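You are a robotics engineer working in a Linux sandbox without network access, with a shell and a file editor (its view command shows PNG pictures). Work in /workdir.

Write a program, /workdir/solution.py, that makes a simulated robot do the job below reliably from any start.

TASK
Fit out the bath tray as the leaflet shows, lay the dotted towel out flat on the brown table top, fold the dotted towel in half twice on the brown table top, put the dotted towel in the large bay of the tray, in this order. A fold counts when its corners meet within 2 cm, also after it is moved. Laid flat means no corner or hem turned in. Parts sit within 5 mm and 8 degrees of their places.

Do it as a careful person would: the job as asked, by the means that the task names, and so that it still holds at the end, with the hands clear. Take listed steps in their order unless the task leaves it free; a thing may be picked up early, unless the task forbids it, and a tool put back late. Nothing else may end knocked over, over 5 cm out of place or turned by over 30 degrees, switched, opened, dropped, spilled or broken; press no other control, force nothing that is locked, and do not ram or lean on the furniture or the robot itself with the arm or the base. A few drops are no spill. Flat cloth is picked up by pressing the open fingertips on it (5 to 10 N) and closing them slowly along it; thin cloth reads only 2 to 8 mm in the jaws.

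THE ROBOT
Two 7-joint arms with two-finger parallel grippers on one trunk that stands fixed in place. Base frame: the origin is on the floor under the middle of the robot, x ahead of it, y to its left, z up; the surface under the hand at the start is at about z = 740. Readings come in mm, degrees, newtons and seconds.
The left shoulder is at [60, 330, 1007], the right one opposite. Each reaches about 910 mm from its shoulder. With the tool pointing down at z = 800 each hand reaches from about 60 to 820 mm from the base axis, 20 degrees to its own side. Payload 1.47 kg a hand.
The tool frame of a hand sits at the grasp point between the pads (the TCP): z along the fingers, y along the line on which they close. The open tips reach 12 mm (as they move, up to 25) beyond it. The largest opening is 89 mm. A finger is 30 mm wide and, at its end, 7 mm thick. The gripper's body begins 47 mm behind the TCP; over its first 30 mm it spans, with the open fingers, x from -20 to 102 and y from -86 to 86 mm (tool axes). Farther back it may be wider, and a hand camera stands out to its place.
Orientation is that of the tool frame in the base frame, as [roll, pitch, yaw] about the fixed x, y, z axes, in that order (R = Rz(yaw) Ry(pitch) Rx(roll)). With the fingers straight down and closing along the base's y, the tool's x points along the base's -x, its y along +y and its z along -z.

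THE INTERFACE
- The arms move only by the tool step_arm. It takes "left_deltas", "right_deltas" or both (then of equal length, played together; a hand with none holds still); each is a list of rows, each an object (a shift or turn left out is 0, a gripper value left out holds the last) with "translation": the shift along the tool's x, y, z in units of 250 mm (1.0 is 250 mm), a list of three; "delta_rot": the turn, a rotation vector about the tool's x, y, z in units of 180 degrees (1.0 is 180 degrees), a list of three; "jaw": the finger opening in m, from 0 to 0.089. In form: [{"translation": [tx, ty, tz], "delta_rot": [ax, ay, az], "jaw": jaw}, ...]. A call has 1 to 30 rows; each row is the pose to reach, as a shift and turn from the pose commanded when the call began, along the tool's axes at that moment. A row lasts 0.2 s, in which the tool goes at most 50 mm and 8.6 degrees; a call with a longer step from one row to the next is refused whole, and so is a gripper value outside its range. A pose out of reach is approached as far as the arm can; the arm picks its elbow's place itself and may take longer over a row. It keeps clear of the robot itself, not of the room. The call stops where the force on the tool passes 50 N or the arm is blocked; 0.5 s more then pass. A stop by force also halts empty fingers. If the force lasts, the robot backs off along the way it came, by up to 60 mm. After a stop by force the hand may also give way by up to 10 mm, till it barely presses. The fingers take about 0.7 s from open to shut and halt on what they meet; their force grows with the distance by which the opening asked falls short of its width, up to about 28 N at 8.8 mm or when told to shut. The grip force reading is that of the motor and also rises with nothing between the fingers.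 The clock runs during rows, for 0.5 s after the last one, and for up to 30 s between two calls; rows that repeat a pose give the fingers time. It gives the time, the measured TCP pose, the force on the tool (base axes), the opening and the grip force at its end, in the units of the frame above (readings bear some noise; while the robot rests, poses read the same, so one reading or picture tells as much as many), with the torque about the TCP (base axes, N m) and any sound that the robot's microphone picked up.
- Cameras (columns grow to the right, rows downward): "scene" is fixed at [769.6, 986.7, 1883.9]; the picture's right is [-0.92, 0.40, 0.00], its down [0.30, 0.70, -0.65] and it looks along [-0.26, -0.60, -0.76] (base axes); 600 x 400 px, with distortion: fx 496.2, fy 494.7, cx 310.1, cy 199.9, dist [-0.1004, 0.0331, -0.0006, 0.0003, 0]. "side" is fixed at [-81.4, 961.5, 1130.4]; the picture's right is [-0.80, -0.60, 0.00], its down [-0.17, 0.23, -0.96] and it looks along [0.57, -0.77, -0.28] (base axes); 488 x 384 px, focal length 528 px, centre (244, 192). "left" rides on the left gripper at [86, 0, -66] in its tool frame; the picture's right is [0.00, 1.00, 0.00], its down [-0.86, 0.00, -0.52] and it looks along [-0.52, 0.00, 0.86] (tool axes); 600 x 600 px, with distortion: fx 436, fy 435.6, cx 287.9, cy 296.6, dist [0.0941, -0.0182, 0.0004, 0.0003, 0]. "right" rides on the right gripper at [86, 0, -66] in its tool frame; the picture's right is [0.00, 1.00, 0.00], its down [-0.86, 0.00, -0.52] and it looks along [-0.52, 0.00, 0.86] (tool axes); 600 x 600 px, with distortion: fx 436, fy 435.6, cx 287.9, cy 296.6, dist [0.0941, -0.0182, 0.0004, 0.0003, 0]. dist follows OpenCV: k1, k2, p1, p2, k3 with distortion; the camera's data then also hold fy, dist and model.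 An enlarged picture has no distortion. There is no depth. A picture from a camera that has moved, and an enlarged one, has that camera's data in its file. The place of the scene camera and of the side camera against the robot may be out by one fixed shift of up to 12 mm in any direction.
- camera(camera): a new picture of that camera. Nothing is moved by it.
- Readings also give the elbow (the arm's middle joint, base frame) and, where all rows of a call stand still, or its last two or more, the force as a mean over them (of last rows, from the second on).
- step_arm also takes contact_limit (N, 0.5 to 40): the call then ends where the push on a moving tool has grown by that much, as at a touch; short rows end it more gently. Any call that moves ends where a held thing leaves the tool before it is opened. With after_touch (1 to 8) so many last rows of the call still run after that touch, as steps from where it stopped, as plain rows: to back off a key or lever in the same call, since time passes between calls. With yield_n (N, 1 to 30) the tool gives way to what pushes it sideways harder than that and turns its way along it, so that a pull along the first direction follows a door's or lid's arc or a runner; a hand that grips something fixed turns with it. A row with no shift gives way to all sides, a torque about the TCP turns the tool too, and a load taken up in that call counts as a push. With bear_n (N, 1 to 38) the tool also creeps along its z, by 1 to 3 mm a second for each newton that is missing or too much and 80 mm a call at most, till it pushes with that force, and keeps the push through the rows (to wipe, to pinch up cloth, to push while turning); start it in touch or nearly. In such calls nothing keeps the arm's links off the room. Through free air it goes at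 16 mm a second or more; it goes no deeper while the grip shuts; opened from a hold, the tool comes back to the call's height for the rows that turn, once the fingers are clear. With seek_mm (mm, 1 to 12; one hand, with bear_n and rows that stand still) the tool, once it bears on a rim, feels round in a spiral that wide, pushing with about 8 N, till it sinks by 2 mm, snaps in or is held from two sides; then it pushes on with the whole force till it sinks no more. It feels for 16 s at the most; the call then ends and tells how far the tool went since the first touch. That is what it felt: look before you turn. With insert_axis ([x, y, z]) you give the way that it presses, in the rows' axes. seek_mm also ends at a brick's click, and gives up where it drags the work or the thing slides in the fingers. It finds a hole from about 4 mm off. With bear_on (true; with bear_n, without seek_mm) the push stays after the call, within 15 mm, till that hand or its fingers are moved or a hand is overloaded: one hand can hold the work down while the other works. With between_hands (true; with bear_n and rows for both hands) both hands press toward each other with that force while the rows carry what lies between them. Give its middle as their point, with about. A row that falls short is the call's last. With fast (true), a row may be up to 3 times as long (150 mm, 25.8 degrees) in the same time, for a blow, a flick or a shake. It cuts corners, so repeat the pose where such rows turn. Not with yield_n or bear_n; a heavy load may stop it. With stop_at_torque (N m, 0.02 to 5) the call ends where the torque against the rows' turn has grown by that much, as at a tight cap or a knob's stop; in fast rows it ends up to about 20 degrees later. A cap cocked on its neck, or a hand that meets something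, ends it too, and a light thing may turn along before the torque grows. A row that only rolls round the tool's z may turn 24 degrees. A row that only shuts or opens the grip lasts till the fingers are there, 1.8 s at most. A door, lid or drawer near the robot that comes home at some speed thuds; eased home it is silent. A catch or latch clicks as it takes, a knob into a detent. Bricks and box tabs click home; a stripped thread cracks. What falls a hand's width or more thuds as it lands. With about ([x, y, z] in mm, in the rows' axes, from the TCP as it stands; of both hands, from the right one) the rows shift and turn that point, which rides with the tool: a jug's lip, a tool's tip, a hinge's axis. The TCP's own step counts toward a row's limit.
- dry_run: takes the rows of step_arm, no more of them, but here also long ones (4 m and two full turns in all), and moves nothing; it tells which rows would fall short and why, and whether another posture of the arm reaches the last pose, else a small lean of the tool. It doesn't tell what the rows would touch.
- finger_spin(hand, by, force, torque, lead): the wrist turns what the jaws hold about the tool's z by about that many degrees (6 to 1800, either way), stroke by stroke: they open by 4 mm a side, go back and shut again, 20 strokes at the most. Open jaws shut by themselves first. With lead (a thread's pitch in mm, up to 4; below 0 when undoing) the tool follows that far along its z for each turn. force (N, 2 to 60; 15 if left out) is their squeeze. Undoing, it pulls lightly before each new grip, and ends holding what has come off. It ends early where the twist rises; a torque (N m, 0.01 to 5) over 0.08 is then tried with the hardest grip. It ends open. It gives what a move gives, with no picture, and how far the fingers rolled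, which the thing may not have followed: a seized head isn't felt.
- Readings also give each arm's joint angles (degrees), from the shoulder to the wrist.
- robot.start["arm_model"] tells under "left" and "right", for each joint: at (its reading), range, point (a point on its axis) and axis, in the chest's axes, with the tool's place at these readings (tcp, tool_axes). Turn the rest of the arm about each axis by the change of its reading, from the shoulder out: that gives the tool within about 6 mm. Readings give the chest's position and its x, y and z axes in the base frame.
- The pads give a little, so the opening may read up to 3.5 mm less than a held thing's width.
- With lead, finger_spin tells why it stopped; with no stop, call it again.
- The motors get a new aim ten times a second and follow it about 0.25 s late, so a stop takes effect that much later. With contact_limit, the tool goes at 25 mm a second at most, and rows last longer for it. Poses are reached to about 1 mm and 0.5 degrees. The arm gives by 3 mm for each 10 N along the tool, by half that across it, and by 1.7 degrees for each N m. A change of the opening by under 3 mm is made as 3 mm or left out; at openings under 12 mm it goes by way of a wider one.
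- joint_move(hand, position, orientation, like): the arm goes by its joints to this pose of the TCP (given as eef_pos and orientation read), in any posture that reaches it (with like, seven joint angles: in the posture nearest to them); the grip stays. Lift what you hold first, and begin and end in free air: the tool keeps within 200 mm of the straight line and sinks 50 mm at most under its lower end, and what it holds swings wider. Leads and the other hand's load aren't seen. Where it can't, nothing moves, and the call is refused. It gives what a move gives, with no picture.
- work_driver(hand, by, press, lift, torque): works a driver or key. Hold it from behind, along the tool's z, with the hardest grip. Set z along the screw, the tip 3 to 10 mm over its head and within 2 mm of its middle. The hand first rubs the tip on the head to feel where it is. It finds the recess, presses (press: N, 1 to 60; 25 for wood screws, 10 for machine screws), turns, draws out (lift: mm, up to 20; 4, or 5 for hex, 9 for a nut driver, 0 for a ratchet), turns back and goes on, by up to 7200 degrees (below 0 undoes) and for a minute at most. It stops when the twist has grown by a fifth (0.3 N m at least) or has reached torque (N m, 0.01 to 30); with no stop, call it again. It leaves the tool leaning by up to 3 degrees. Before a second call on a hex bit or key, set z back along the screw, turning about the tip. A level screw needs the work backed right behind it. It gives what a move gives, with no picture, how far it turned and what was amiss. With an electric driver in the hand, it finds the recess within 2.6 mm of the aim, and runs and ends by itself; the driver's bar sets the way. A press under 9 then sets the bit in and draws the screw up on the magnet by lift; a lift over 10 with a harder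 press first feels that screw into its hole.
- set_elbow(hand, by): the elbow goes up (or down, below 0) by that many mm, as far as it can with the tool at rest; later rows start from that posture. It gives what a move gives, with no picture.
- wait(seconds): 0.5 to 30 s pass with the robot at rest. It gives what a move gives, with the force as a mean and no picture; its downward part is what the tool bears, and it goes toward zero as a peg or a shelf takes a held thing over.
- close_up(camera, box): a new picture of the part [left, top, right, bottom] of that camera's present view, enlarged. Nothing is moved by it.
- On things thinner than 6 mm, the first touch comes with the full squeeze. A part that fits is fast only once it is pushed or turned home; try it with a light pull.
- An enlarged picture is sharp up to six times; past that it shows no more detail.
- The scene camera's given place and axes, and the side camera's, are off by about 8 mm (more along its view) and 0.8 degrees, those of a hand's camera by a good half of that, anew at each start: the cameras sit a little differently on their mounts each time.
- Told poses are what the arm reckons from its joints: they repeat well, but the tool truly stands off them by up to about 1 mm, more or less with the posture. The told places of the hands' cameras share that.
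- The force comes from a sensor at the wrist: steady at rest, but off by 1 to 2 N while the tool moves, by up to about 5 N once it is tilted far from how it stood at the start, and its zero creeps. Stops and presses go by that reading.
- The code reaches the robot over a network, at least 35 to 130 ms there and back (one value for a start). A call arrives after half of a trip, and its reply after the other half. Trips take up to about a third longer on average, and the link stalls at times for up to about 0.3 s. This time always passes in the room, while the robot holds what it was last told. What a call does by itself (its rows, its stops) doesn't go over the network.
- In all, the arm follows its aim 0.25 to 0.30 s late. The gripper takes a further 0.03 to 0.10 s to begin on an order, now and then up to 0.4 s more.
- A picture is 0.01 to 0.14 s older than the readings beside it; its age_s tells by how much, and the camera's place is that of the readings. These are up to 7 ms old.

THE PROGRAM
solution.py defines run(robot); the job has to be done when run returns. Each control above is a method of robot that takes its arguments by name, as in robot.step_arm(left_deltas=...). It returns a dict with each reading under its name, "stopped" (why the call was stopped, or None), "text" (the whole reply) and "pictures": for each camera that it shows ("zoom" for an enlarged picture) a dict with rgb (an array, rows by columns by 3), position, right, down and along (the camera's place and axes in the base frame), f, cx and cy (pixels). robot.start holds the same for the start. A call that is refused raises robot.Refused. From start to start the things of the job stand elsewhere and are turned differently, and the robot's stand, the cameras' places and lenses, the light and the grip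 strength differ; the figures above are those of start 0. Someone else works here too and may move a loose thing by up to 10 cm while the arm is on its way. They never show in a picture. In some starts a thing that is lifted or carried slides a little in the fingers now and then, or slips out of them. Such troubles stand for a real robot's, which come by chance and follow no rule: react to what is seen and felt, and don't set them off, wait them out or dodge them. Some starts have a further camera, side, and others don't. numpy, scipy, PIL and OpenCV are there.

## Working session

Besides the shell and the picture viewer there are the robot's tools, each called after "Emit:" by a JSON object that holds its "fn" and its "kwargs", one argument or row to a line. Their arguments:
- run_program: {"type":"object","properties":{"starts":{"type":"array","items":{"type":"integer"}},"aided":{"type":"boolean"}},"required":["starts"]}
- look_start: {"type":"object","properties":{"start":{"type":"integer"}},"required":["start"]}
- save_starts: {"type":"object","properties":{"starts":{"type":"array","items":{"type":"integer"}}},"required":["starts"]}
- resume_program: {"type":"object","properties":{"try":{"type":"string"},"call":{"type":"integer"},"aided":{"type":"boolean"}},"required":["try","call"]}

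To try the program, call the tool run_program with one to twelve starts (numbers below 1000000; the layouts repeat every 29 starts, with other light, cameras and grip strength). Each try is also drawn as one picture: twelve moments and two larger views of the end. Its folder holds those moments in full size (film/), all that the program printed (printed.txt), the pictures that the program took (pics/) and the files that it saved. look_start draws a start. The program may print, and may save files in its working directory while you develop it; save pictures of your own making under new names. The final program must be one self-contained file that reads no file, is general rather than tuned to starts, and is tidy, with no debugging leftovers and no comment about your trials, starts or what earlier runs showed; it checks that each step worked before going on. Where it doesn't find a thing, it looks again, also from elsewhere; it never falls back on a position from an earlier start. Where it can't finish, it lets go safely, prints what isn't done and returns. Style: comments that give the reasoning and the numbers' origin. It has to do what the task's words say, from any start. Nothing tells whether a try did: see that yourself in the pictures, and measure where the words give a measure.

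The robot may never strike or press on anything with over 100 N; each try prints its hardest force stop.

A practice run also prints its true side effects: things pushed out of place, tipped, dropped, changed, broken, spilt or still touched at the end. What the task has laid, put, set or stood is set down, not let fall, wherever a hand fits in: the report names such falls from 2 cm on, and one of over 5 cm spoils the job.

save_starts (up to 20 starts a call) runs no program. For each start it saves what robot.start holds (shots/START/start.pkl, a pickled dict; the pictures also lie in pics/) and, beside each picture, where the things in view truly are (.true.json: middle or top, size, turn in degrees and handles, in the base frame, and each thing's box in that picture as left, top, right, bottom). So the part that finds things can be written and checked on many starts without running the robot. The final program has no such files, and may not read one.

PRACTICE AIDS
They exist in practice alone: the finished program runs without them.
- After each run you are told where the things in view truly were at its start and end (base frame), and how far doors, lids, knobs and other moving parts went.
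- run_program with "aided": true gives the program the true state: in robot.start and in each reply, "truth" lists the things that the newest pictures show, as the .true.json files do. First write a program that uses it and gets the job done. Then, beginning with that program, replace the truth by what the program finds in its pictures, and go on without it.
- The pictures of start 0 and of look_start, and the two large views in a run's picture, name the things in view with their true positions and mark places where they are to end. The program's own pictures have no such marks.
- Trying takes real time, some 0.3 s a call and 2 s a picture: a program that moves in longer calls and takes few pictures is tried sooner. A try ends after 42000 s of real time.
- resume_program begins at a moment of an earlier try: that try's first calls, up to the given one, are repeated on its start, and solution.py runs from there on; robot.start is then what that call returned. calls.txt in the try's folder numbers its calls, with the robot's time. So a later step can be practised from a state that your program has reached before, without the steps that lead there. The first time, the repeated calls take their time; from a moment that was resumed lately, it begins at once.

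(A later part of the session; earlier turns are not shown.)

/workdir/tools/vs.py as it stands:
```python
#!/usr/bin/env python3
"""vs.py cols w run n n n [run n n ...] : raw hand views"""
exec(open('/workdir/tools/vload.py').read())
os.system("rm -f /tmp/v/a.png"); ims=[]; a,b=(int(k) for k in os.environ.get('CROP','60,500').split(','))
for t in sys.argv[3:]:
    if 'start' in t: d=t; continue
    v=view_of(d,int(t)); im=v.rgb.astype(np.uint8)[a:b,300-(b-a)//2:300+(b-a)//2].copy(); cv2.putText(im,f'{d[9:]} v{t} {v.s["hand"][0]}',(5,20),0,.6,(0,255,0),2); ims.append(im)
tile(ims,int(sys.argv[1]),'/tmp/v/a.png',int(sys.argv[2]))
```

```bash
cd /workdir
cat src/g_cloth.py src/h_towel.py
```

```text
# ---------------------------------------------------------------------------------------------
# Reading the towel
#
# Its dots stand in 30 rows parallel to the short hems, 13.7 apart both ways, every other row set
# off by half. Places on the cloth are (along the long hem, along the short hem) from a corner.
# A fold cuts through dots and a hem never does, which tells a corner from a mere point.
# ---------------------------------------------------------------------------------------------

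LONG, SHORT = 410.0, 320.0
HALF_PITCH = 6.83
GLARE = 1.5             # by how much the white cloth's outline seems to lie outside its hem


class CornerPattern:
    """The dots round a corner; the row along its short hem is a full one or an offset one."""

    def __init__(self, offset):
        steps = grid(range(-3, 10, 2), range(10))
        steps = steps[((steps[:, 0] // 2 + steps[:, 1] + offset) % 2 == 1) & (steps.sum(1) < 11)]
        dots = HALF_PITCH * steps[np.argsort(steps.max(1) + steps.sum(1) / 2)]
        self.dots = dots[dots.min(1) > 0]
        self.left_out = dots[(dots[:, 0] > 0) & (dots[:, 1] == 0)][:2]  # the hem would cut them
        self.beyond = dots[(dots[:, 0] < 0) & (dots[:, 1] > 0)][:5]

    def carry(self, found, places):
        """Where places on the cloth lie, going by the nearest of the dots found so far."""
        known = np.c_[self.dots[:found.shape[1]], np.ones(found.shape[1])]
        shares = []
        for place in places:
            weights = np.exp(-norm(known[:, :2] - place) / 9)
            shares.append([*place, 1] @ np.linalg.pinv(known * weights[:, None]) * weights)
        return np.array(shares) @ found

    def hems(self, found):
        """What a millimetre along either hem comes to on the table."""
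        known = self.dots[:found.shape[1]]
        return np.linalg.pinv(known - known.mean(0)) @ found


class Tip:
    """A place to take the towel by. A true corner has `hems`: its long and its short one's way."""

    def __init__(self, place, inward, hems=None, score=1.0, free=1.0):
        self.place, self.inward, self.hems = place, unit(inward), hems
        self.score = score      # how surely it is a corner
        self.free = free        # the share of bare table round it
        self.missing = 0.0      # by how much the cloth falls short of it

    def bite(self, depth):
        return self.place + depth * self.inward


class Cloth:
    """The towel as one view shows it."""

    def __init__(self, view, centre, radius, z=TABLE + 3, covers=()):
        self.plan = plan = Plan(view, centre[:2] - radius, centre[:2] + radius, z, 0.6, covers)
        dots = dots_of(plan).astype(np.uint8)
        self.dots = plan.low + cv2.connectedComponentsWithStats(dots)[3][1:] * plan.step
        near = plan.seen & (cv2.distanceTransform(1 - dots, cv2.DIST_L2, 3) * plan.step < 13)
        red, blue = np.moveaxis(plan.tones[..., :2] + plan.tones[..., 2:], -1, 0)
        brightest = cv2.dilate(blur(blue, 1), disc(6 / plan.step))
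        self.white = near & (blue > np.maximum(brightest - 0.5, 0.3))
        self.mask = self.white | near & (blur(blue - red, 1) > 0.45)
        solid = cv2.morphologyEx(self.mask.astype(np.uint8), cv2.MORPH_CLOSE, disc(3))
        contours, _ = cv2.findContours(cv2.morphologyEx(solid, cv2.MORPH_OPEN, disc(3)),
                                       cv2.RETR_EXTERNAL, cv2.CHAIN_APPROX_NONE)
        contour = max(contours, key=cv2.contourArea, default=np.zeros((1, 1, 2), np.int32))
        self.area = cv2.contourArea(contour) * plan.step ** 2
        self.outline = plan.low + contour[:, 0] * plan.step
        inner_sight = cv2.erode(plan.seen.astype(np.uint8), disc(5), borderValue=0)
        self.cut = self.share(inner_sight, self.outline[None])[0] < 0.5

    def share(self, mask, points):
        return sample(mask.astype(np.float32), (points - self.plan.low) / self.plan.step)

    def match(self, pattern):
        """Try every three neighbouring dots as the first three of a corner.

        The pattern has to go on from them inward, and to end at both hems with a white margin.
        """
        tree = cKDTree(self.dots)
        near = tree.query(self.dots, 7)[1]
        found = np.vstack([self.dots[near[:, [0, *pair]]]
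                           for pair in itertools.permutations(range(1, 7), 2)])
        fit, weights = 0, 1 / pattern.dots[3:].sum(1)
        for place, weight in zip(pattern.dots[3:], weights / weights.sum()):
            guess = pattern.carry(found, [place])
            miss, index = tree.query(guess)
            found = np.hstack([found, np.where(miss[..., None] < 4.5, self.dots[index], guess)])
            fit = fit + weight * np.clip(1.4 - miss[:, 0] / 4, 0, 1)

        def beside_hems(mask, inset, line):
            return np.minimum(*[self.share(mask, pattern.carry(found, places)).mean(1)
                                for places in (grid([inset], line), grid(line, [inset]))])

        margin = beside_hems(self.white, 2.0, np.arange(3, 46, 2))
        free = beside_hems(self.plan.seen & ~self.mask, -5, np.arange(0, 30, 2))
        left_out = self.share(self.white, pattern.carry(found, pattern.left_out + [0, 2])).mean(1)
        goes_on = (tree.query(pattern.carry(found, pattern.beyond))[0] < 3).mean(1)
        hems = pattern.hems(found[:, :7])
        most, least = np.linalg.svd(hems, compute_uv=False).T
        regular = np.clip(2 * least - 0.6, 0, 1) * np.clip(4.6 - 3 * most, 0, 1)
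        scores = fit * regular * margin * (0.5 + 0.5 * left_out) * np.minimum(1.2 - goes_on, 1)
        places = pattern.carry(found, [(0, 0)])[:, 0]
        return [Tip(places[k], hems[k].sum(0), unit(hems[k]), scores[k], free[k])
                for k in np.flatnonzero(scores > 0.62)]

    def corners(self):
        """The true corners that lie open, on the table or on other cloth; the surest first."""
        corners = []
        if len(self.dots) > 12:
            matches = self.match(CornerPattern(0)) + self.match(CornerPattern(1))
            for corner in sorted(matches, key=lambda corner: -corner.score - corner.free):
                if all(norm(corner.place - other.place) > 20 for other in corners):
                    corners.append(corner)
        return corners

    def tips(self):
        """Corners that can be taken alone, then the outline's other sharp points."""
        tips = [corner for corner in self.corners() if corner.free > 0.8]
        arms = unit([np.roll(self.outline, way * 42, 0) - self.outline for way in (1, -1)])
        inward = unit(arms.sum(0))
        convex = self.share(self.mask, (self.outline + 8 * inward)[None])[0] > 0.5
        whole = ~(self.cut | np.roll(self.cut, 20) | np.roll(self.cut, -20))
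        sharpness = np.where(convex & whole, (arms[0] * arms[1]).sum(1), -1)
        for k in np.argsort(-sharpness)[:np.sum(sharpness > -0.75)]:
            if all(norm(self.outline[k] - other.place) > 30 for other in tips):
                tips.append(Tip(self.outline[k], inward[k], score=0.2 + 0.2 * sharpness[k]))
        return tips

    def box(self):
        """The corners of the least rectangle round it: near right, near left, far right, far left."""
        points = cv2.boxPoints(cv2.minAreaRect(self.outline.astype(np.float32))).astype(float)
        return np.array([max(points, key=lambda point: point @ way) for way in grid((-1, 1), (-1, 1))])

    def frame(self):
        """The same four as the hems give them, whatever has become of the corners themselves.

        Each is where the two sides' lines cross, fitted over 90 mm beside what is missing.
        """
        box, frame = self.box(), []
        for k, corner in enumerate(box):
            axes = unit(box[[k ^ 1, k ^ 2]] - corner)
            local, fits = (self.outline - corner) @ axes.T, []
            start = np.clip(1.5 * norm(local).min() + 8, 30, 90)
            for along, across in (local.T, local.T[::-1]):
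                side = (abs(along - start - 45) < 45) & (across < 0.5 * along + 10)
                fits.append(np.polyfit(along[side], across[side], 1) if side.sum() > 30 else (0, 30))
            (slope_a, offset_a), (slope_b, offset_b) = fits
            crossing = np.linalg.solve([[-slope_a, 1], [1, -slope_b]], [offset_a, offset_b])
            frame.append(Tip(corner + (crossing + GLARE) @ axes, axes.sum(0)))
            frame[k].missing = norm(self.outline - frame[k].place).min()
        return frame

    def middle(self, first, second):
        """The middle of the side between two corners of the frame, facing the opposite one."""
        places = np.array([corner.place for corner in self.frame()])
        middle = places[[first, second]].mean(0)
        return Tip(middle, places.mean(0) - middle)

    def sides(self):
        """The lengths of the frame's right, left, near and far side."""
        places = np.array([corner.place for corner in self.frame()])
        return norm(places[[0, 1, 0, 2]] - places[[2, 3, 1, 3]])


# ---------------------------------------------------------------------------------------------
# Handling cloth
# ---------------------------------------------------------------------------------------------

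LAYER = 1.9             # the cloth's thickness, as the fingertips feel it
BITE = 36.0             # how far in from a corner the inner finger comes down
AHEAD, LEFTWARD = np.eye(2)


def fingertips(pose):
    """The middle of the shut fingers' ends (30 by 14), at the height of their lowest edge."""
    axes = tool_axes(pose)
    return pose[:3] + axes[:, 2] * tip_length(0) - UP * (abs(axes[2, :2]) @ [15, 7])


def tip_pose(hand, point, heading, lean=(0, 0)):
    """The pose with the shut fingertips at this point, turned and leant as the arm needs it."""
    pose = np.array([*point, heading, *lean], float)
    roll, outward = wrist_roll(hand, pose), unit(pose[:2] - shoulder(hand)[:2])
    pose[3] += SIDE[hand] * (np.clip(roll, -158, 158) - roll)
    for _ in range(20):
        pose[:3] += point - fingertips(pose)
        spare = spare_reach(hand, pose)
        if 7 < spare < 500:
            break
        pose[4:] += 2 * outward * np.sign(100 - spare)
    return pose


def pad_end(pose, opening, side):
    """The lower edge of the pad that stands to this side."""
    axes = tool_axes(pose)
    return pose[:3] + axes @ [0, np.sign(axes[:2, 1] @ side) * opening / 2, tip_length(opening)]


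def arms_meet(poses):
    """Seen from above, a wrist has to stay 130 from the other forearm, and the hands apart."""
    wrists = {hand: (pose[:3] - 247 * tool_axes(pose)[:, 2])[:2] for hand, pose in poses.items()}
    gap = min(norm(np.linspace(wrists[hand], shoulder(hand)[:2]) - wrists[OTHER[hand]]).min()
              for hand in SIDE)
    return gap < 130 or clearance(poses['left'], 30, np.vstack(hand_parts(poses['right'], 30))) < 8


def lean_apart(poses, hands):
    """Lean these hands to their own sides, about their fingertips, till the arms are clear."""
    poses = dict(poses)
    for hand in list(hands) * 14:
        pose = poses[hand]
        if -SIDE[hand] * pose[5] > 34 or not arms_meet(poses):
            break
        poses[hand] = tip_pose(hand, fingertips(pose), pose[3], pose[4:] - [0, 3 * SIDE[hand]])
    return poses


def kept_apart(ways):
    """The same ways, with the hands leaning apart wherever two come close."""
    if len(ways) == 1:
        return ways
    stages = [lean_apart(zip(ways, poses), SIDE) for poses in zip(*ways.values())]
    return {hand: [stage[hand] for stage in stages] for hand in ways}


class Pinch:
    """A hand's way to take cloth, with the jaws closing along the tip's inward way.

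    The inner finger comes down `bite` in from the edge and stays, while the outer one sweeps
    the edge up to it. `facing` is the side to which the hand's camera looks.
    """

    def __init__(self, hand, tip, facing, bite=BITE):
        self.hand, self.tip, self.facing, self.bite = hand, tip, facing, bite
        self.opening = bite + 10
        point = at_height(tip.bite(bite - self.opening / 2), TABLE)
        heading = in_range(hand, [*point, angle_of(tip.inward) + 90 * facing, 0, 0])[3]
        self.pose = tip_pose(hand, point, heading)
        self.hover = tip_pose(hand, point + 140 * UP, heading)
        self.inward = toward(self.pose[3] - 90 * facing)
        self.strain = norm(self.pose[4:])
        # On which side of the jaws, along the tool's x, a true corner's long hem comes out.
        self.long_side = 0 if tip.hems is None else -np.sign(toward(self.pose[3]) @ tip.hems[0])


class ClothHands:
    """Looks at the towel, takes it, carries it and lets go of it."""

    def __init__(self, cell):
        self.cell = cell
        self.centre = None      # about where the towel is
        self.outline = None     # as the last overview showed it
        self.holds = {}         # by hand: the pinch with which it has the towel

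    # Looking -----------------------------------------------------------------------------------

    def find(self):
        cell = self.cell
        for lookouts in (LOOKOUTS, MORE_LOOKOUTS):
            if len(cell.heap) == 0:
                cell.note_heap([view for hand in SIDE for view in cell.scan(hand, lookouts)])
        if len(cell.heap) == 0:
            raise Trouble('the towel was not found')
        self.centre, cell.heap = np.median(cell.heap, 0)[:2], np.empty((0, 3))

    def overview(self, height, hand='left'):
        """See the whole towel from above, with a hand that holds nothing."""
        cell = self.cell
        if self.centre is None:
            self.find()
        if hand in self.holds or not self.holds and self.centre[1] < -180:
            hand = 'right'
        if OTHER[hand] not in self.holds:
            cell.park(OTHER[hand])
        for _ in range(3):
            # Aimed short of the middle, as the fingers fill the picture's lowest third.
            point = at_height(self.centre - 0.22 * height * AHEAD, TABLE)
            view = cell.look_at(hand, point, height, 180, 10)
            cloth = Cloth(view, self.centre, 330, covers=cell.hand_parts(OTHER[hand]))
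            if cloth.area < 5000:
                self.centre = None
                raise Trouble('the towel is no longer where it was')
            last, self.centre, self.outline = self.centre, cloth.box().mean(0), cloth.outline
            if self.holds or not cloth.cut.any() or norm(self.centre - last) < 15:
                break
        return cloth

    def aim(self, pinch, leeway):
        """Go over the place and look again; a single corner is measured anew from there."""
        cell, hand, tip = self.cell, pinch.hand, pinch.tip
        for pose in (pinch.pose, pinch.hover):
            self.make_room(hand, pose)
        cell.travel(hand, pinch.hover, OPEN)
        cloth = Cloth(cell.look(hand), tip.place, 110, covers=cell.hand_parts(OTHER[hand]))
        for seen in cloth.tips() if pinch.bite == BITE else ():
            shift = norm(seen.place - tip.place)
            if shift < leeway and seen.inward @ tip.inward > 0.6:
                aimed = Pinch(hand, seen, pinch.facing)
                better = seen.hems is not None or tip.hems is None or shift > 10
                return aimed if better and self.can_pinch(aimed) else pinch
        near = cloth.outline[~cloth.cut & (norm(cloth.outline - tip.place) < 70)]
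        if len(near) == 0 or np.quantile(cKDTree(self.outline).query(near)[0], 0.6) > leeway / 2:
            raise Trouble('the towel has moved')
        return pinch

    # Taking and letting go ---------------------------------------------------------------------

    def is_clear(self, hand, way, opening):
        points = self.cell.obstacles()
        return (all(reachable(hand, pose) for pose in way)
                and all(clearance(pose, opening, points) > 2 for pose in way[::-1]))

    def first_clear(self, plans):
        for ways in map(kept_apart, plans):
            if all(self.is_clear(hand, way, 10) for hand, way in ways.items()):
                return ways
        raise Trouble('there is no room to lay the towel')

    def can_pinch(self, pinch):
        return (pinch.strain < 9 and pinch.pose[0] > self.cell.table_edge
                and self.is_clear(pinch.hand, [pinch.hover, pinch.pose], pinch.opening))

    def fitting(self, hand, tip, facing, bite=BITE):
        """The pinch at this tip, a little askew if there is no room for it otherwise."""
        pinches = [Pinch(hand, Tip(tip.place, toward(angle_of(tip.inward) + skew)), facing, bite)
                   for skew in (0, 10, -10, 20, -20, 30)]
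        return next(filter(self.can_pinch, pinches), pinches[0])

    def make_room(self, hand, pose):
        """Get the other hand out of the way of this pose: it parks, or leans if it holds cloth."""
        cell, other = self.cell, OTHER[hand]
        poses = {hand: pose, other: cell.pose(other)}
        if arms_meet(poses) and other in self.holds:
            leant = lean_apart(poses, [other])[other]
            cell.move(self.first_clear({other: [shifted(leant, rise * UP)]} for rise in (0, 20, 40)))
        elif arms_meet(poses):
            cell.park(other)

    def touch(self, hand, pose, opening, height):
        """Feel down toward a pose from that far above; gives it as it is at the first touch."""
        cell = self.cell
        cell.move({hand: shifted(pose, height * UP)}, opening=opening)
        cell.glide({hand: shifted(pose, -5 * UP)}, step=4, contact_limit=3)
        return lifted_to(pose, cell.place(hand)[2] + 0.3 * max(cell.force(hand)[2], 0))

    def close_on(self, pinch):
        """Press the open fingertips down, shut them slowly and lift what they have."""
        cell, hand, widest = self.cell, pinch.hand, pinch.opening
        self.make_room(hand, pinch.pose)
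        pose = self.touch(hand, pinch.pose, widest, 20 if pinch.tip.score > 0.6 else 45)
        anchor = pad_end(pose, widest, pinch.inward)
        gap = np.clip(pad_end(pose, widest, -pinch.inward)[2] - TABLE - 1, 0, 9) * pinch.tip.free

        def standing(opening):
            """The inner finger on the cloth, and the hand leant till the outer meets the table."""
            lean = np.degrees(gap / (max(opening, 0.6 * widest) + 7)) * pinch.inward
            leant = pose + [0, 0, 0, 0, *lean]
            return shifted(leant, anchor - pad_end(leant, opening, pinch.inward))

        if gap > LAYER:
            anchor = pad_end(self.touch(hand, standing(widest), widest, 6), widest, pinch.inward)
        openings = np.r_[widest, np.linspace(widest, 0, int(widest / 6) + 2), 0, 0]
        # Arm and pads give 0.45 mm a newton, so 3.5 mm past the first touch press with 8 N. The
        # fingers are a row late, and a row that moved them alone would wait for them.
        path = [shifted(standing(opening), (0.4 * (row % 2) - 3.7) * UP)
                for row, opening in enumerate([widest, *openings[:-1]])]
        cell.play({hand: path}, openings)
        cell.glide({hand: tip_pose(hand, anchor + 22 * UP, pose[3])}, step=15)
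        if self.has_cloth(hand):
            self.holds[hand] = pinch

    def has_cloth(self, hand):
        return 1.0 < self.cell.opening(hand) < 22

    def take(self, *pinches):
        """Pinch with one hand after the other; one that misses looks and tries again."""
        if not all(map(self.can_pinch, pinches)):
            raise Trouble('the hands cannot take the towel where it lies')
        for pinch in pinches:
            for leeway in (25, 50, 50):
                if pinch.hand not in self.holds:
                    self.close_on(self.aim(pinch, leeway))
            if pinch.hand not in self.holds:
                raise Trouble(f'the {pinch.hand} hand does not get hold of the towel')

    def carry(self, ways, step=30):
        self.cell.move(ways, step=step)
        if not all(map(self.has_cloth, self.holds)):
            raise Trouble('the towel slipped out')

    def let_go(self, hand, outward, floor=TABLE, reach=24):
        """Open, and lay the end that stood in the jaws over outward, as the cloth keeps a bend.

        The inner finger stays at first, then swings round the bend so as not to drag, and pats
        the end down at `reach` from there.
        """
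        cell, pose = self.cell, self.cell.pose(hand)
        root = at_height(fingertips(pose), floor)

        def at(out, rise):
            return tip_pose(hand, root + [*out * outward, rise], pose[3])

        self.make_room(hand, at(0, 7))
        if norm(pose - at(0, 7)) > 4:
            cell.glide({hand: at(0, 7)})
        openings = np.array([10, 20, 30, 30])
        cell.play({hand: [at(opening / 2, 8) for opening in openings]}, openings)
        self.holds.pop(hand, None)
        swing = [at(15 + share * reach, rise) for share, rise in ((0, 18), (0.6, 18), (0.9, 10), (1, 0))]
        if reach and self.is_clear(hand, swing, 30):
            cell.glide({hand: swing}, step=6, contact_limit=5)
        cell.move({hand: [lifted_to(cell.pose(hand), floor + 65), at(10, 110)]})

    # Smoothing ---------------------------------------------------------------------------------

    def point_at(self, hand, corner, marks):
        """Bring the shut fingers over a corner; gives their poses for (depth, height) marks."""
        cell = self.cell
        points = [at_height(corner.bite(depth), TABLE + height) for depth, height in marks]
        for spin, lean in itertools.product((90, 135, 45, 0), (0, 12, 24)):
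            headings = [in_range(hand, [*points[0], heading, 0, 0])[3]
                        for heading in angle_of(corner.inward) + spin + np.array([0, 180])]
            for heading in sorted(headings, key=lambda heading: abs(heading - cell.pose(hand)[3])):
                way = [tip_pose(hand, point, heading, -lean * corner.inward) for point in points]
                if self.is_clear(hand, way, 4):
                    self.make_room(hand, way[0])
                    cell.travel(hand, shifted(way[0], 60 * UP), 0)
                    return way
        raise Trouble(f'the {hand} hand cannot get at a corner')

    def stroke(self, corners, below=0):
        """Lay these hands' corners over outward, from just clear of flat cloth, and pat them."""
        cell, start = self.cell, 45 + 2 * max(corner.missing for corner in corners.values())
        marks = np.add([(start, 20), (start, 5), (30, 5.5), (18, 7), (10, 4), (10, 0), (10, 0),
                        (10, 10)], [0, below])
        ways = {hand: self.point_at(hand, corner, marks) for hand, corner in corners.items()}
        cell.move({hand: way[0] for hand, way in ways.items()})
        cell.move(ways, step=12)
        cell.move({hand: shifted(way[-1], 80 * UP) for hand, way in ways.items()})

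    def slide(self, corners, shifts):
        """Press these hands' fingertips on near corners, and take the top layer through shifts."""
        cell, ways = self.cell, {}
        for hand, corner in corners.items():
            pose = self.touch(hand, self.point_at(hand, corner, [(34, 0)])[0], 0, 20)
            marks = np.repeat([(0, 0), *shifts[hand]], 2, 0)    # 2 mm past the touch are 4 N
            ways[hand] = [shifted(pose, [*shift, -2]) for shift in marks]
            ways[hand].append(shifted(ways[hand][-1], 16 * UP))
        cell.move(ways, step=9)
        cell.move({hand: shifted(way[-1], 75 * UP) for hand, way in ways.items()})
```

```bash
cd /workdir; cat src/i_fold.py
```

```text
# ---------------------------------------------------------------------------------------------
# Spreading, folding and stowing the towel
# ---------------------------------------------------------------------------------------------

# A fold's arc: how far along and how high, as shares of the whole way, and the angle at which
# the side hem then leaves the jaws. It stays under the half circle, so that it pulls nothing.
ARC = np.array([(0.15, 0.19, 45), (0.32, 0.36, 75), (0.5, 0.45, 100), (0.72, 0.32, 130),
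                (0.9, 0.14, 160), (1, 0, 180)])
TRAIL_ANGLES = (90, 100, 130, 165, 180)


def trail(end, forward, drop, drag):
    """Points for the fingertips that lay down cloth which hangs `drop` below them.

    Its lower end lands while the hand is already moving on, so it trails and is not tucked under.
    """
    marks = ((drop + drag + 25, drop + 35), (0.8 * drop + 0.9 * drag, 0.8 * drop),
             (0.42 * drop + 0.6 * drag, 0.38 * drop), (30 + 0.2 * drag, 27), (0, 7))
    return [at_height(end - back * forward, TABLE + height) for back, height in marks]


def corner_way(hand, heading, points, edges):
    """Poses through these points, from this heading on, with the tool's x along the edges."""
    way = []
    for point, edge in zip(points, edges):
        down = unit(edge * edge[2] - UP)
        pose = pose_from(point, np.array([edge, np.cross(down, edge), down]).T, heading)
        heading = pose[3]
        way.append(tip_pose(hand, point, heading, pose[4:]))
    return way


def pad_edges(across, forward, angles, tilt=0.7):
    """How the pads' lower edge has to run for a held corner to stay smooth: at 45 to both hems.

    One hem goes `across` to the other hand; the other leaves at these angles from `forward`,
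    downward at 90 and backward at 180. A shorter `forward` or a lesser tilt spares the wrist.
    """
    return unit([[*across - cos * forward, tilt * sin] for cos, sin in toward(angles)])


def mirrored(tip, target):
    """A tip as it lies once it is folded over onto the target."""
    forward = unit(target - tip.place)
    return Tip(target, tip.inward - 2 * forward * (tip.inward @ forward))


def fold_way(pinch, other, target, floor, tilt):
    """Poses that take a pinch over the arc, with a hem spanned from it to the other pinch."""
    tip = pinch.tip
    start, end = tip.bite(pinch.bite), mirrored(tip, target).bite(pinch.bite)
    forward, across = unit(end - start), other.tip.place - tip.place
    across = unit(across - forward * (across @ forward))
    points = at_height(start + ARC[:, :1] * (end - start), floor + 7 + ARC[:, 1] * norm(end - start))
    slant = (tip.inward @ across) / (tip.inward @ forward)      # 1 at a corner, 0 square on a hem
    edges = pad_edges(across, slant * forward, ARC[:, 2], slant * tilt)
    facing = np.sign(tool_axes(pinch.pose)[:2, 0] @ across)
    return corner_way(pinch.hand, pinch.pose[3], points, facing * edges)


def by_hands(frame, wanted):
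    """These corners of the frame, the near and then the far ones, each by the hand on its side."""
    for pair in sorted({k // 2 for k in wanted}):
        yield {('right', 'left')[k % 2]: frame[k] for k in wanted if k // 2 == pair}


class Folder(ClothHands):
    """Each step looks first, does one thing, and gives the step that is to follow.

    The towel is laid out beside the tray with its long hems across. Its far half is folded
    toward the robot and then its left half to the right, so that all corners end near right.
    """

    def __init__(self, cell):
        super().__init__(cell)
        self.shunned = []       # places where pinching has led nowhere
        self.kept = []          # pinches that were kept from one laying down to the next
        self.touch_ups = []     # what has been tried since the towel was last laid or folded
        self.targets = []       # the corners on which the last fold was to come down
        self.corner = self.find_room()

    def tray_side(self):
        return self.cell.things[TRAY].skin[:, 1].max()

    def find_room(self):
        """Where the flat towel's far right corner had best be, for the hands to do both folds."""
        nearest = np.array([self.cell.table_edge + SHORT, self.tray_side()])
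        points = self.cell.obstacles()[::2]
        tree = cKDTree(points[points[:, 2] < TABLE + 30, :2])

        def room(corner):
            inwards = toward([45, -45, 145, 225])
            tips = list(map(Tip, corner + grid((-SHORT, 0), (0, LONG)), inwards))
            tips += [tips[1], Tip(corner - (SHORT / 2 + 22) * AHEAD, LEFTWARD)]
            pinches = list(map(Pinch, ('right', 'left') * 3, tips, (-1, 1, 1, -1, 1, 1)))
            poses = [pinch.pose for pinch in pinches] + [pinches[4].hover]
            towel = corner + grid(np.linspace(-SHORT, 0, 30), np.linspace(0, LONG, 30))
            gaps = [clearance(pose, BITE + 10, points) for pose in poses]
            gaps += [505 - spare_reach(pinch.hand, pinch.pose) for pinch in pinches]
            gaps += [2 * (corner[0] - nearest[0]), 2 * tree.query(towel)[0].min()]
            strain = sum(pinch.strain for pinch in pinches)
            return -np.exp(-np.array(gaps) / 10).sum() - strain / 15 - corner[0] / 80

        return max(nearest + grid(range(5, 110, 6), range(45, 200, 10)), key=room)

    # Spreading ---------------------------------------------------------------------------------

    def promise(self, pinch):
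        tried = sum(norm(place - pinch.tip.place) < 40 for place in self.shunned)
        return pinch.tip.score - 0.4 * tried

    def merit(self, pair):
        """How much two pinches promise: most do two true corners with a long hem between them."""
        left, right = (self.cell.pose(pinch.hand) if pinch.hand in self.holds else pinch.pose
                       for pinch in pair)
        line = (left - right)[:2]
        swing = wrap(angle_of(line) - 90)
        if norm(line) < 170 or abs(swing) > 120:
            return -np.inf
        merit = min(norm(line), 300) / 600 - abs(swing) / 900 - 0.8 * (norm(line) > LONG + 10)
        for pinch in pair:
            if pinch.hand not in self.holds:
                tip, to_other = pinch.tip, -SIDE[pinch.hand] * unit(line)
                merit += self.promise(pinch)
                if tip.hems is not None:
                    merit += (tip.hems @ to_other > 0.85) @ [0.5, -0.3]
                # Turning to the hang should not wind the cloth round.
                twist = wrap(angle_of(tip.inward) - angle_of(to_other))
                merit -= abs(pinch.pose[3] - 180 * SIDE[pinch.hand] - swing - twist) / 600
        return merit

    def choose(self, tips):
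        """Pinches for the empty hands; a single one if no two hands can take it at once."""
        options = {}
        for hand in SIDE:
            pinches = (Pinch(hand, tip, facing) for tip in tips for facing in (1, -1))
            options[hand] = ([self.holds[hand]] if hand in self.holds
                             else list(filter(self.can_pinch, pinches)))
        best = max(itertools.product(*options.values()), key=self.merit, default=None)
        if best and self.merit(best) > -1:
            # The near one first: it can then lean out from under the other's forearm.
            return sorted((pinch for pinch in best if pinch.hand not in self.holds),
                          key=lambda pinch: pinch.pose[0])
        singles = options['left'] + options['right']
        if self.holds or not singles:
            raise Trouble('the towel offers no place to take it by')
        return [max(singles, key=self.promise)]

    def stretch(self):
        """Hang the towel between the hands and part them till it is taut; gives the span."""
        cell = self.cell
        poses = {hand: cell.pose(hand) for hand in SIDE}
        left, right = (fingertips(pose) for pose in poses.values())
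        apart, swing = norm((left - right)[:2]), wrap(angle_of(left - right) - 90)
        span = min(apart - 10, 330)
        start, top = (left + right) / 2, at_height(self.corner + [-260, LONG / 2], TABLE + 330)
        ways = {hand: [] for hand in SIDE}
        for share, rise in ((0, 0.25), (0.25, 0.65), (0.5, 0.9), (0.75, 1), (1, 1)):
            middle = start + (top - start) * [share, share, rise]
            half = toward(90 + (1 - share) * swing) * (apart + rise * (span - apart)) / 2
            for hand, pose in poses.items():
                heading = pose[3] + share * (180 * SIDE[hand] - pose[3])
                ways[hand].append(tip_pose(hand, middle + [*SIDE[hand] * half, 0], heading))
        self.carry(kept_apart(ways), 45)
        cell.glide({hand: shifted(way[-1], [0, SIDE[hand] * (440 - span) / 2, 0])
                    for hand, way in ways.items()}, step=5, contact_limit=2.5)
        return norm(fingertips(cell.pose('left')) - fingertips(cell.pose('right')))

    def lay(self, span, drop, drag, facings=None):
        """Go from the hang down and ahead to where the far hem is to lie."""
        def plan(shift, swing):
            ways = {}
            for hand, side in SIDE.items():
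                end = self.corner + shift + [-0.7 * BITE, 0.7 * BITE + span * (side > 0)]
                # Dragging draws the near hem out; the hands keep 225 from the robot's middle.
                points = trail(end, AHEAD, drop, min(drag, end[0] - drop - 250))
                edges = np.eye(3)[[0] * len(points)]
                if facings:
                    edges = facings[hand] * pad_edges(-side * LEFTWARD, swing * AHEAD, TRAIL_ANGLES)
                ways[hand] = corner_way(hand, 180 * side, points, edges)
            return ways

        shifts = ([0, 0], [-8, 10], [10, -10], [-16, 25], [-30, 45], [-45, 70])
        self.carry(self.first_clear(plan(shift, swing)
                                    for shift in shifts for swing in (1, 0.6, 0.25)), 35)

    def lay_open(self, span):
        """Lay it by a diagonal or a short hem, so that its other two corners lie open.

        By a diagonal, the half that hung toward the robot ends on top. The hand whose long hem
        runs along that half keeps its hold, and the other is to take that hem's far end.
        """
        keeper, drop = 'right', LONG - 25
        if span > LONG - 50:
            keeper, drop = min(('right', 'left'), key=lambda hand: self.holds[hand].long_side), 245
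        self.lay(span - 10, drop, min(self.corner[0] - self.cell.table_edge - drop - 50, 30))
        pinch, freed = self.holds[keeper], [OTHER[keeper]]
        if pinch.tip.hems is None and span < 430 or self.kept.count(pinch) == 2:
            freed.append(keeper)
        self.kept.append(pinch)
        self.shunned = [self.cell.place(freed[0])[:2]]
        for hand in freed:
            self.let_go(hand, SIDE[hand] * LEFTWARD)

    def draw_out(self, hand):
        """Lift the towel with one hand, and lay it down at its full length along the table."""
        cell = self.cell
        if self.holds.pop(OTHER[hand], None):
            cell.grip(OPEN, OTHER[hand])
        cell.park(OTHER[hand])
        pose, outward = cell.pose(hand), SIDE[hand] * LEFTWARD
        roll = np.clip(wrist_roll(hand, pose), -150, 150)

        def with_roll(point):
            heading = angle_of(point - shoulder(hand)) + SIDE[hand] * (180 + roll)
            return tip_pose(hand, point, heading)

        end = np.array([self.corner[0] - 190, self.tray_side() + 330]) + 235 * outward
        ways = self.first_clear({hand: list(map(with_roll, trail(end, outward, 390, drag)))}
                                for drag in (20, -50, -110))
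        cell.travel(hand, with_roll(at_height(fingertips(pose), TABLE + 430)))
        self.carry(ways, 45)
        self.centre = end - 210 * outward
        self.let_go(hand, outward)

    def put_down(self):
        """Leave the towel to the hand that more surely has a corner."""
        self.draw_out(max(self.holds, key=lambda hand: self.holds[hand].tip.score))

    def spread(self, corners=()):
        """Take the towel by two points and lay it down anew; the span tells which they were."""
        cell = self.cell
        tips = [Tip(corner.bite(max(corner.missing - 3, 0)), corner.inward) for corner in corners]
        pinches = self.choose(tips or self.overview(520).tips())
        self.shunned += [pinch.tip.place for pinch in pinches]
        self.take(*pinches)
        self.shunned, self.touch_ups = [], []
        self.centre = self.corner + [-SHORT / 2, LONG / 2]
        facings = {hand: pinch.long_side or np.sign(
            cell.axes(hand)[:, 0] @ (cell.place(OTHER[hand]) - cell.place(hand)))
            for hand, pinch in self.holds.items()}
        span = self.stretch() if len(self.holds) == 2 else 0
        # Between the jaws a short hem spans about 270, a long one 360 and a diagonal 440.
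        if 320 < span < 400:
            self.lay(span - 1, SHORT - 0.7 * BITE, 100, facings)
            for hand, side in SIDE.items():
                self.let_go(hand, unit(AHEAD + side * LEFTWARD))
            return self.smooth
        if span > 235:
            self.lay_open(span)
        else:
            self.put_down()
        return self.spread

    def smooth(self):
        """See to the corners and pull out wrinkles; fold the towel once it lies flat."""
        cloth, done = self.overview(520), self.touch_ups
        frame = cloth.frame()
        turned_in = [k for k in range(4) if frame[k].missing > 7.5]
        slacks = [SHORT, SHORT, LONG, LONG] - cloth.sides()
        if slacks.max() > 50 or cloth.area < 0.88 * LONG * SHORT:
            return self.spread
        if turned_in and all(done.count(k) < 2 for k in turned_in):
            done += turned_in
            for corners in by_hands(frame, turned_in):
                self.stroke(corners)
        elif turned_in or slacks[:2].max() > 18 or cloth.area < 0.95 * LONG * SHORT:
            # What strokes don't bring out is tucked under; taken by its near hem, it turns over.
            return self.spread(frame[:2])
        elif slacks[2:].max() > 10 and done.count('tug') < 3:
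            done.append('tug')
            right, left = frame[:2] if slacks[2] > slacks[3] else frame[2:]
            # 10 mm past taut and back, so that the cloth does not snap back.
            pulls = np.outer(slacks[2:].max() + [10, 3], unit(left.place - right.place)) / 2
            self.slide({'right': right, 'left': left}, {'right': -pulls, 'left': pulls})
        else:
            pinches = [self.fitting('right', frame[2], 1), self.fitting('left', frame[3], -1)]
            self.fold(pinches, [corner.place for corner in frame[:2]], 1)
            return self.fold_again
        return self.smooth

    # Folding -----------------------------------------------------------------------------------

    def fold(self, pinches, targets, layers):
        """Take an end by two places and lay them over onto the same two of the other end."""
        floor = TABLE + layers * LAYER
        ways = self.first_clear({pinch.hand: fold_way(pinch, other, target, floor, tilt)
                                 for pinch, other, target in zip(pinches, pinches[::-1], targets)}
                                for tilt in (0.7 / layers, 0.3 / layers, 0))
        self.take(*pinches)
        self.carry(ways)
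        self.centre = self.centre + (targets[0] - pinches[0].tip.place) / 4
        self.targets, self.touch_ups = targets[:3 - layers], []
        for pinch, target in zip(pinches[::-1], targets[::-1]):
            self.let_go(pinch.hand, -mirrored(pinch.tip, target).inward, floor, pinch.bite - 12)

    def true_up(self, cloth, layers):
        """See that the corners on top lie flat on their targets; tells if anything was done."""
        corners, frame = cloth.corners(), cloth.frame()
        for hand, target, outer in zip(('right', 'left'), self.targets, frame):
            near = [each for each in corners if norm(each.place - target) < 40]
            if not near and hand not in self.touch_ups:
                self.touch_ups.append(hand)
                outer.missing = max(outer.missing, 10)
                self.stroke({hand: outer}, (2 * layers - 1) * LAYER)
                return True
        return False

    def fold_again(self):
        """Fold the strip's left end over: its two corners in one hand, its crease in the other."""
        cloth = self.overview(440)
        if np.abs(cloth.sides() - np.repeat((SHORT / 2, LONG), 2)).max() > 30:
            return self.unfold
        if self.true_up(cloth, 1):
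            return self.fold_again
        frame = cloth.frame()
        right, left = (far.place + 22 * unit(near.place - far.place)
                       for near, far in zip(frame, frame[2:]))
        pinches = [self.fitting('right', frame[1], 1, 44),
                   self.fitting('left', Tip(left, right - left), -1, 38)]
        self.fold(pinches, [frame[0].place, right], 2)
        return self.stow

    def unfold(self):
        """A pinch with both fingers on the cloth takes the top layer alone; the rest falls open."""
        corner = self.overview(440).frame()[0]
        self.take(Pinch('right', Tip(corner.bite(30), corner.inward, free=0), -1, 44))
        self.put_down()
        return self.spread

    def stow(self):
        """Take all layers at the open end, and trail it into the bay over the tray's far wall."""
        cell, cloth = self.cell, self.overview(340)
        if np.abs(cloth.sides() - np.repeat((SHORT / 2, LONG / 2), 2)).max() > 30:
            return self.unfold
        if self.true_up(cloth, 2):
            return self.stow
        cell.park('left')
        cell.view_tray()
        tray, hem = cell.things[TRAY], cloth.middle(0, 2)
        floor = tray.world(BAY_FLOOR)
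        pinch = Pinch('right', hem, 1, STOW_BITE)
        way = [tip_pose('right', at_height(hem.bite(depth), TABLE + height), pinch.pose[3])
               for depth, height in ((80, 110), (130, 200), (130, 300))]
        marks = ((150, 295), (155, 180), (90, 145), (10, 80), (-30, 35), (pinch.bite - 108, 14))
        way += [tip_pose('right', floor + tray.axes @ [ahead, 0, height], wrap(tray.yaw) - 270)
                for ahead, height in marks]
        ways = self.first_clear([{'right': way}])
        self.take(pinch)
        self.carry(ways)
        self.centre = floor[:2]
        self.let_go('right', -tray.axes[:2, 0], floor[2] + 3 * LAYER)
        return self.inspect

    def inspect(self):
        cloth = self.overview(340, 'right')
        return None

    def recover(self):
        """Let go of what lies on the table, lay down what still hangs, and draw back."""
        cell = self.cell
        self.holds = {hand: pinch for hand, pinch in self.holds.items() if self.has_cloth(hand)}
        for hand in SIDE:
            if cell.place(hand)[2] < TABLE + 80:
                self.holds.pop(hand, None)
                cell.grip(30, hand)
                cell.glide({hand: lifted_to(cell.pose(hand), TABLE + 150)})
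        if self.holds:
            self.put_down()
        for hand in SIDE:
            cell.park(hand)
        cell.straighten()

    def run(self, step=None):
        step, repeats = step or self.spread, 0
        with contextlib.suppress(Trouble):
            self.recover()
        for _ in range(ROUNDS):
            try:
                following = step()
            except Trouble as trouble:
                print(f'Trying again: {trouble}.')
                following, repeats = step, repeats + 3
                with contextlib.suppress(Trouble):
                    self.recover()
            if following is None:
                return
            repeats = repeats + 1 if following == step else 0
            step = following if repeats < 10 else self.spread
        raise Trouble('the towel is not done')


ROUNDS = 30
STOW_BITE = 60
```

```bash
cd /workdir; cat tools/fs.py | head -30; python tools/fs.py 032_start132 032_start138 032_start127 032_start141 2>&1 | cut -c1-170 | head -90
```

```text
#!/usr/bin/env python3
"""fs.py RUN : true corners through the last fold sequence"""
import sys,re
for r in sys.argv[1:]:
    L=open(f'/workdir/runs/{r}/log.txt').read().split('\n'); print('==',r)
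    idx=[i for i,l in enumerate(L) if re.search(r'> fold( |$)',l)]
    if not idx: continue
    tops=[i for i in range(idx[-1]) if ' TOP ' in L[i]]
    v=''
    for l in L[tops[-1]:]:
        m=re.search(r'look \w+ view(\d+)',l)
        if m: v=m.group(1)
        m=re.search(r'^\[(\d+) .*?\] (PEEK \w+( \w+)?|TOP).*? (\[\[.*?\]\]) open \S+ top (\S+)',l)
        if m: print(m.group(1),'v'+v,m.group(2).replace('PEEK ',''),m.group(4).replace('],[',' | ').strip('[]'),'top',m.group(5))
        elif re.search(r'> (fold|stow|stroke|unfold)|Trying',l): print('  ',l.split('] ',1)[1][:60])
        elif 'PINCHED' in l: print('     ',l.split('] ',1)[1][:60])
== 032_start132
== 032_start138
345 v TOP 420,216,753 | 420,247,741 | 409,-161,743 | 418,-153,750 top 757.0
   > fold [right:[<pt 421,245 a-45 s1.00 f1.0>,1] 54,left:[<pt 
      PINCHED {right:3.6}
      PINCHED {left:9.2}
365 v82 held 446,200,789 | 447,210,770 | 412,-155,744 | 421,-146,750 top 791.0
368 v84 laid 452,-135,782 | 453,-130,759 | 411,-156,743 | 420,-148,750 top 782.0
374 v85 let left 448,-145,781 | 449,-133,762 | 410,-156,744 | 419,-149,750 top 781.0
380 v86 let right 411,-159,745 | 442,-145,757 | 409,-155,744 | 416,-150,747 top 770.0
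   > stow
383 v87 TOP 411,-159,745 | 442,-145,757 | 409,-155,744 | 416,-150,747 top 770.0
      PINCHED {right:6.4}
395 v90 held 424,-149,777 | 436,-125,791 | 421,-155,741 | 433,-146,772 top 796.0
398 v91 laid 477,-425,747 | 497,-423,781 | 684,-493,747 | 487,-422,750 top 792.0
401 v92 let right 473,-396,747 | 485,-419,761 | 684,-493,747 | 486,-406,750 top 780.0
403 v93 TOP 473,-396,747 | 485,-419,761 | 684,-493,747 | 486,-406,750 top 780.0
== 032_start127
426 v TOP 406,-125,741 | 408,-110,751 | 408,286,751 | 406,289,744 top 755.0
   > fold [right:[<pt 405,295 a-46 s1.00 f1.0>,1] 54,left:[<pt 
      PINCHED {right:2.9}
      PINCHED {left:4.9}
444 v128 held 408,-115,741 | 410,-100,751 | 431,247,794 | 431,258,773 top 794.0
447 v130 laid 407,-116,741 | 410,-101,751 | 427,-94,783 | 430,-89,760 top 783.0
453 v131 let left 407,-117,741 | 410,-101,751 | 427,-101,785 | 430,-90,764 top 785.0
459 v132 let right 406,-117,741 | 400,-112,745 | 395,-122,749 | 413,-112,754 top 762.0
   > stow
462 v133 TOP 406,-117,741 | 400,-112,745 | 395,-122,749 | 413,-112,754 top 762.0
      PINCHED {right:8.1}
474 v136 held 425,-105,748 | 418,-102,753 | 421,-112,750 | 426,-100,771 top 805.0
477 v137 laid 486,-373,747 | 486,-364,757 | 478,-372,757 | 491,-378,775 top 804.0
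481 v138 let right 474,-358,747 | 476,-347,747 | 461,-347,747 | 468,-355,757 top 779.0
483 v139 TOP 474,-358,747 | 476,-347,747 | 461,-347,747 | 468,-355,757 top 779.0
== 032_start141
469 v TOP 342,-75,755 | 347,-86,749 | 349,322,741 | 356,316,752 top 757.0
   > fold [right:[<pt 346,330 a-46 s1.00 f1.0>,1] 54,left:[<pt 
      PINCHED {right:2.7}
      PINCHED {left:10.7}
485 v112 held 344,-67,755 | 349,-78,750 | 374,296,767 | 376,288,787 top 790.0
488 v114 laid 343,-69,753 | 349,-79,747 | 372,-53,754 | 371,-59,776 top 777.0
494 v115 let left 341,-70,754 | 346,-80,749 | 370,-53,760 | 369,-66,778 top 785.0
500 v116 let right 336,-73,744 | 342,-83,742 | 343,-79,751 | 335,-86,751 top 763.0
   > stow
503 v117 TOP 336,-73,744 | 342,-83,742 | 343,-79,751 | 335,-86,751 top 763.0
      PINCHED {right:3.6}
515 v120 held 353,-69,771 | 350,-80,753 | 339,-50,790 | 352,-76,780 top 794.0
518 v121 laid 436,-333,747 | 594,-343,747 | 461,-316,786 | 431,-335,769 top 792.0
521 v122 let right 436,-329,747 | 594,-343,747 | 434,-314,764 | 424,-320,750 top 776.0
523 v123 TOP 436,-329,747 | 594,-343,747 | 434,-314,764 | 424,-320,750 top 776.0
```

```bash
cd /workdir; CROP=0,600 python tools/vs.py 3 520 032_start127 133 135 136 137 138 139; ls runs/032_start127/film | head -20
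```

```text
00_0s.png
01_57s.png
02_82s.png
03_119s.png
04_174s.png
05_220s.png
06_309s.png
07_384s.png
08_527s.png
09_726s.png
10_807s.png
11_931s.png
```

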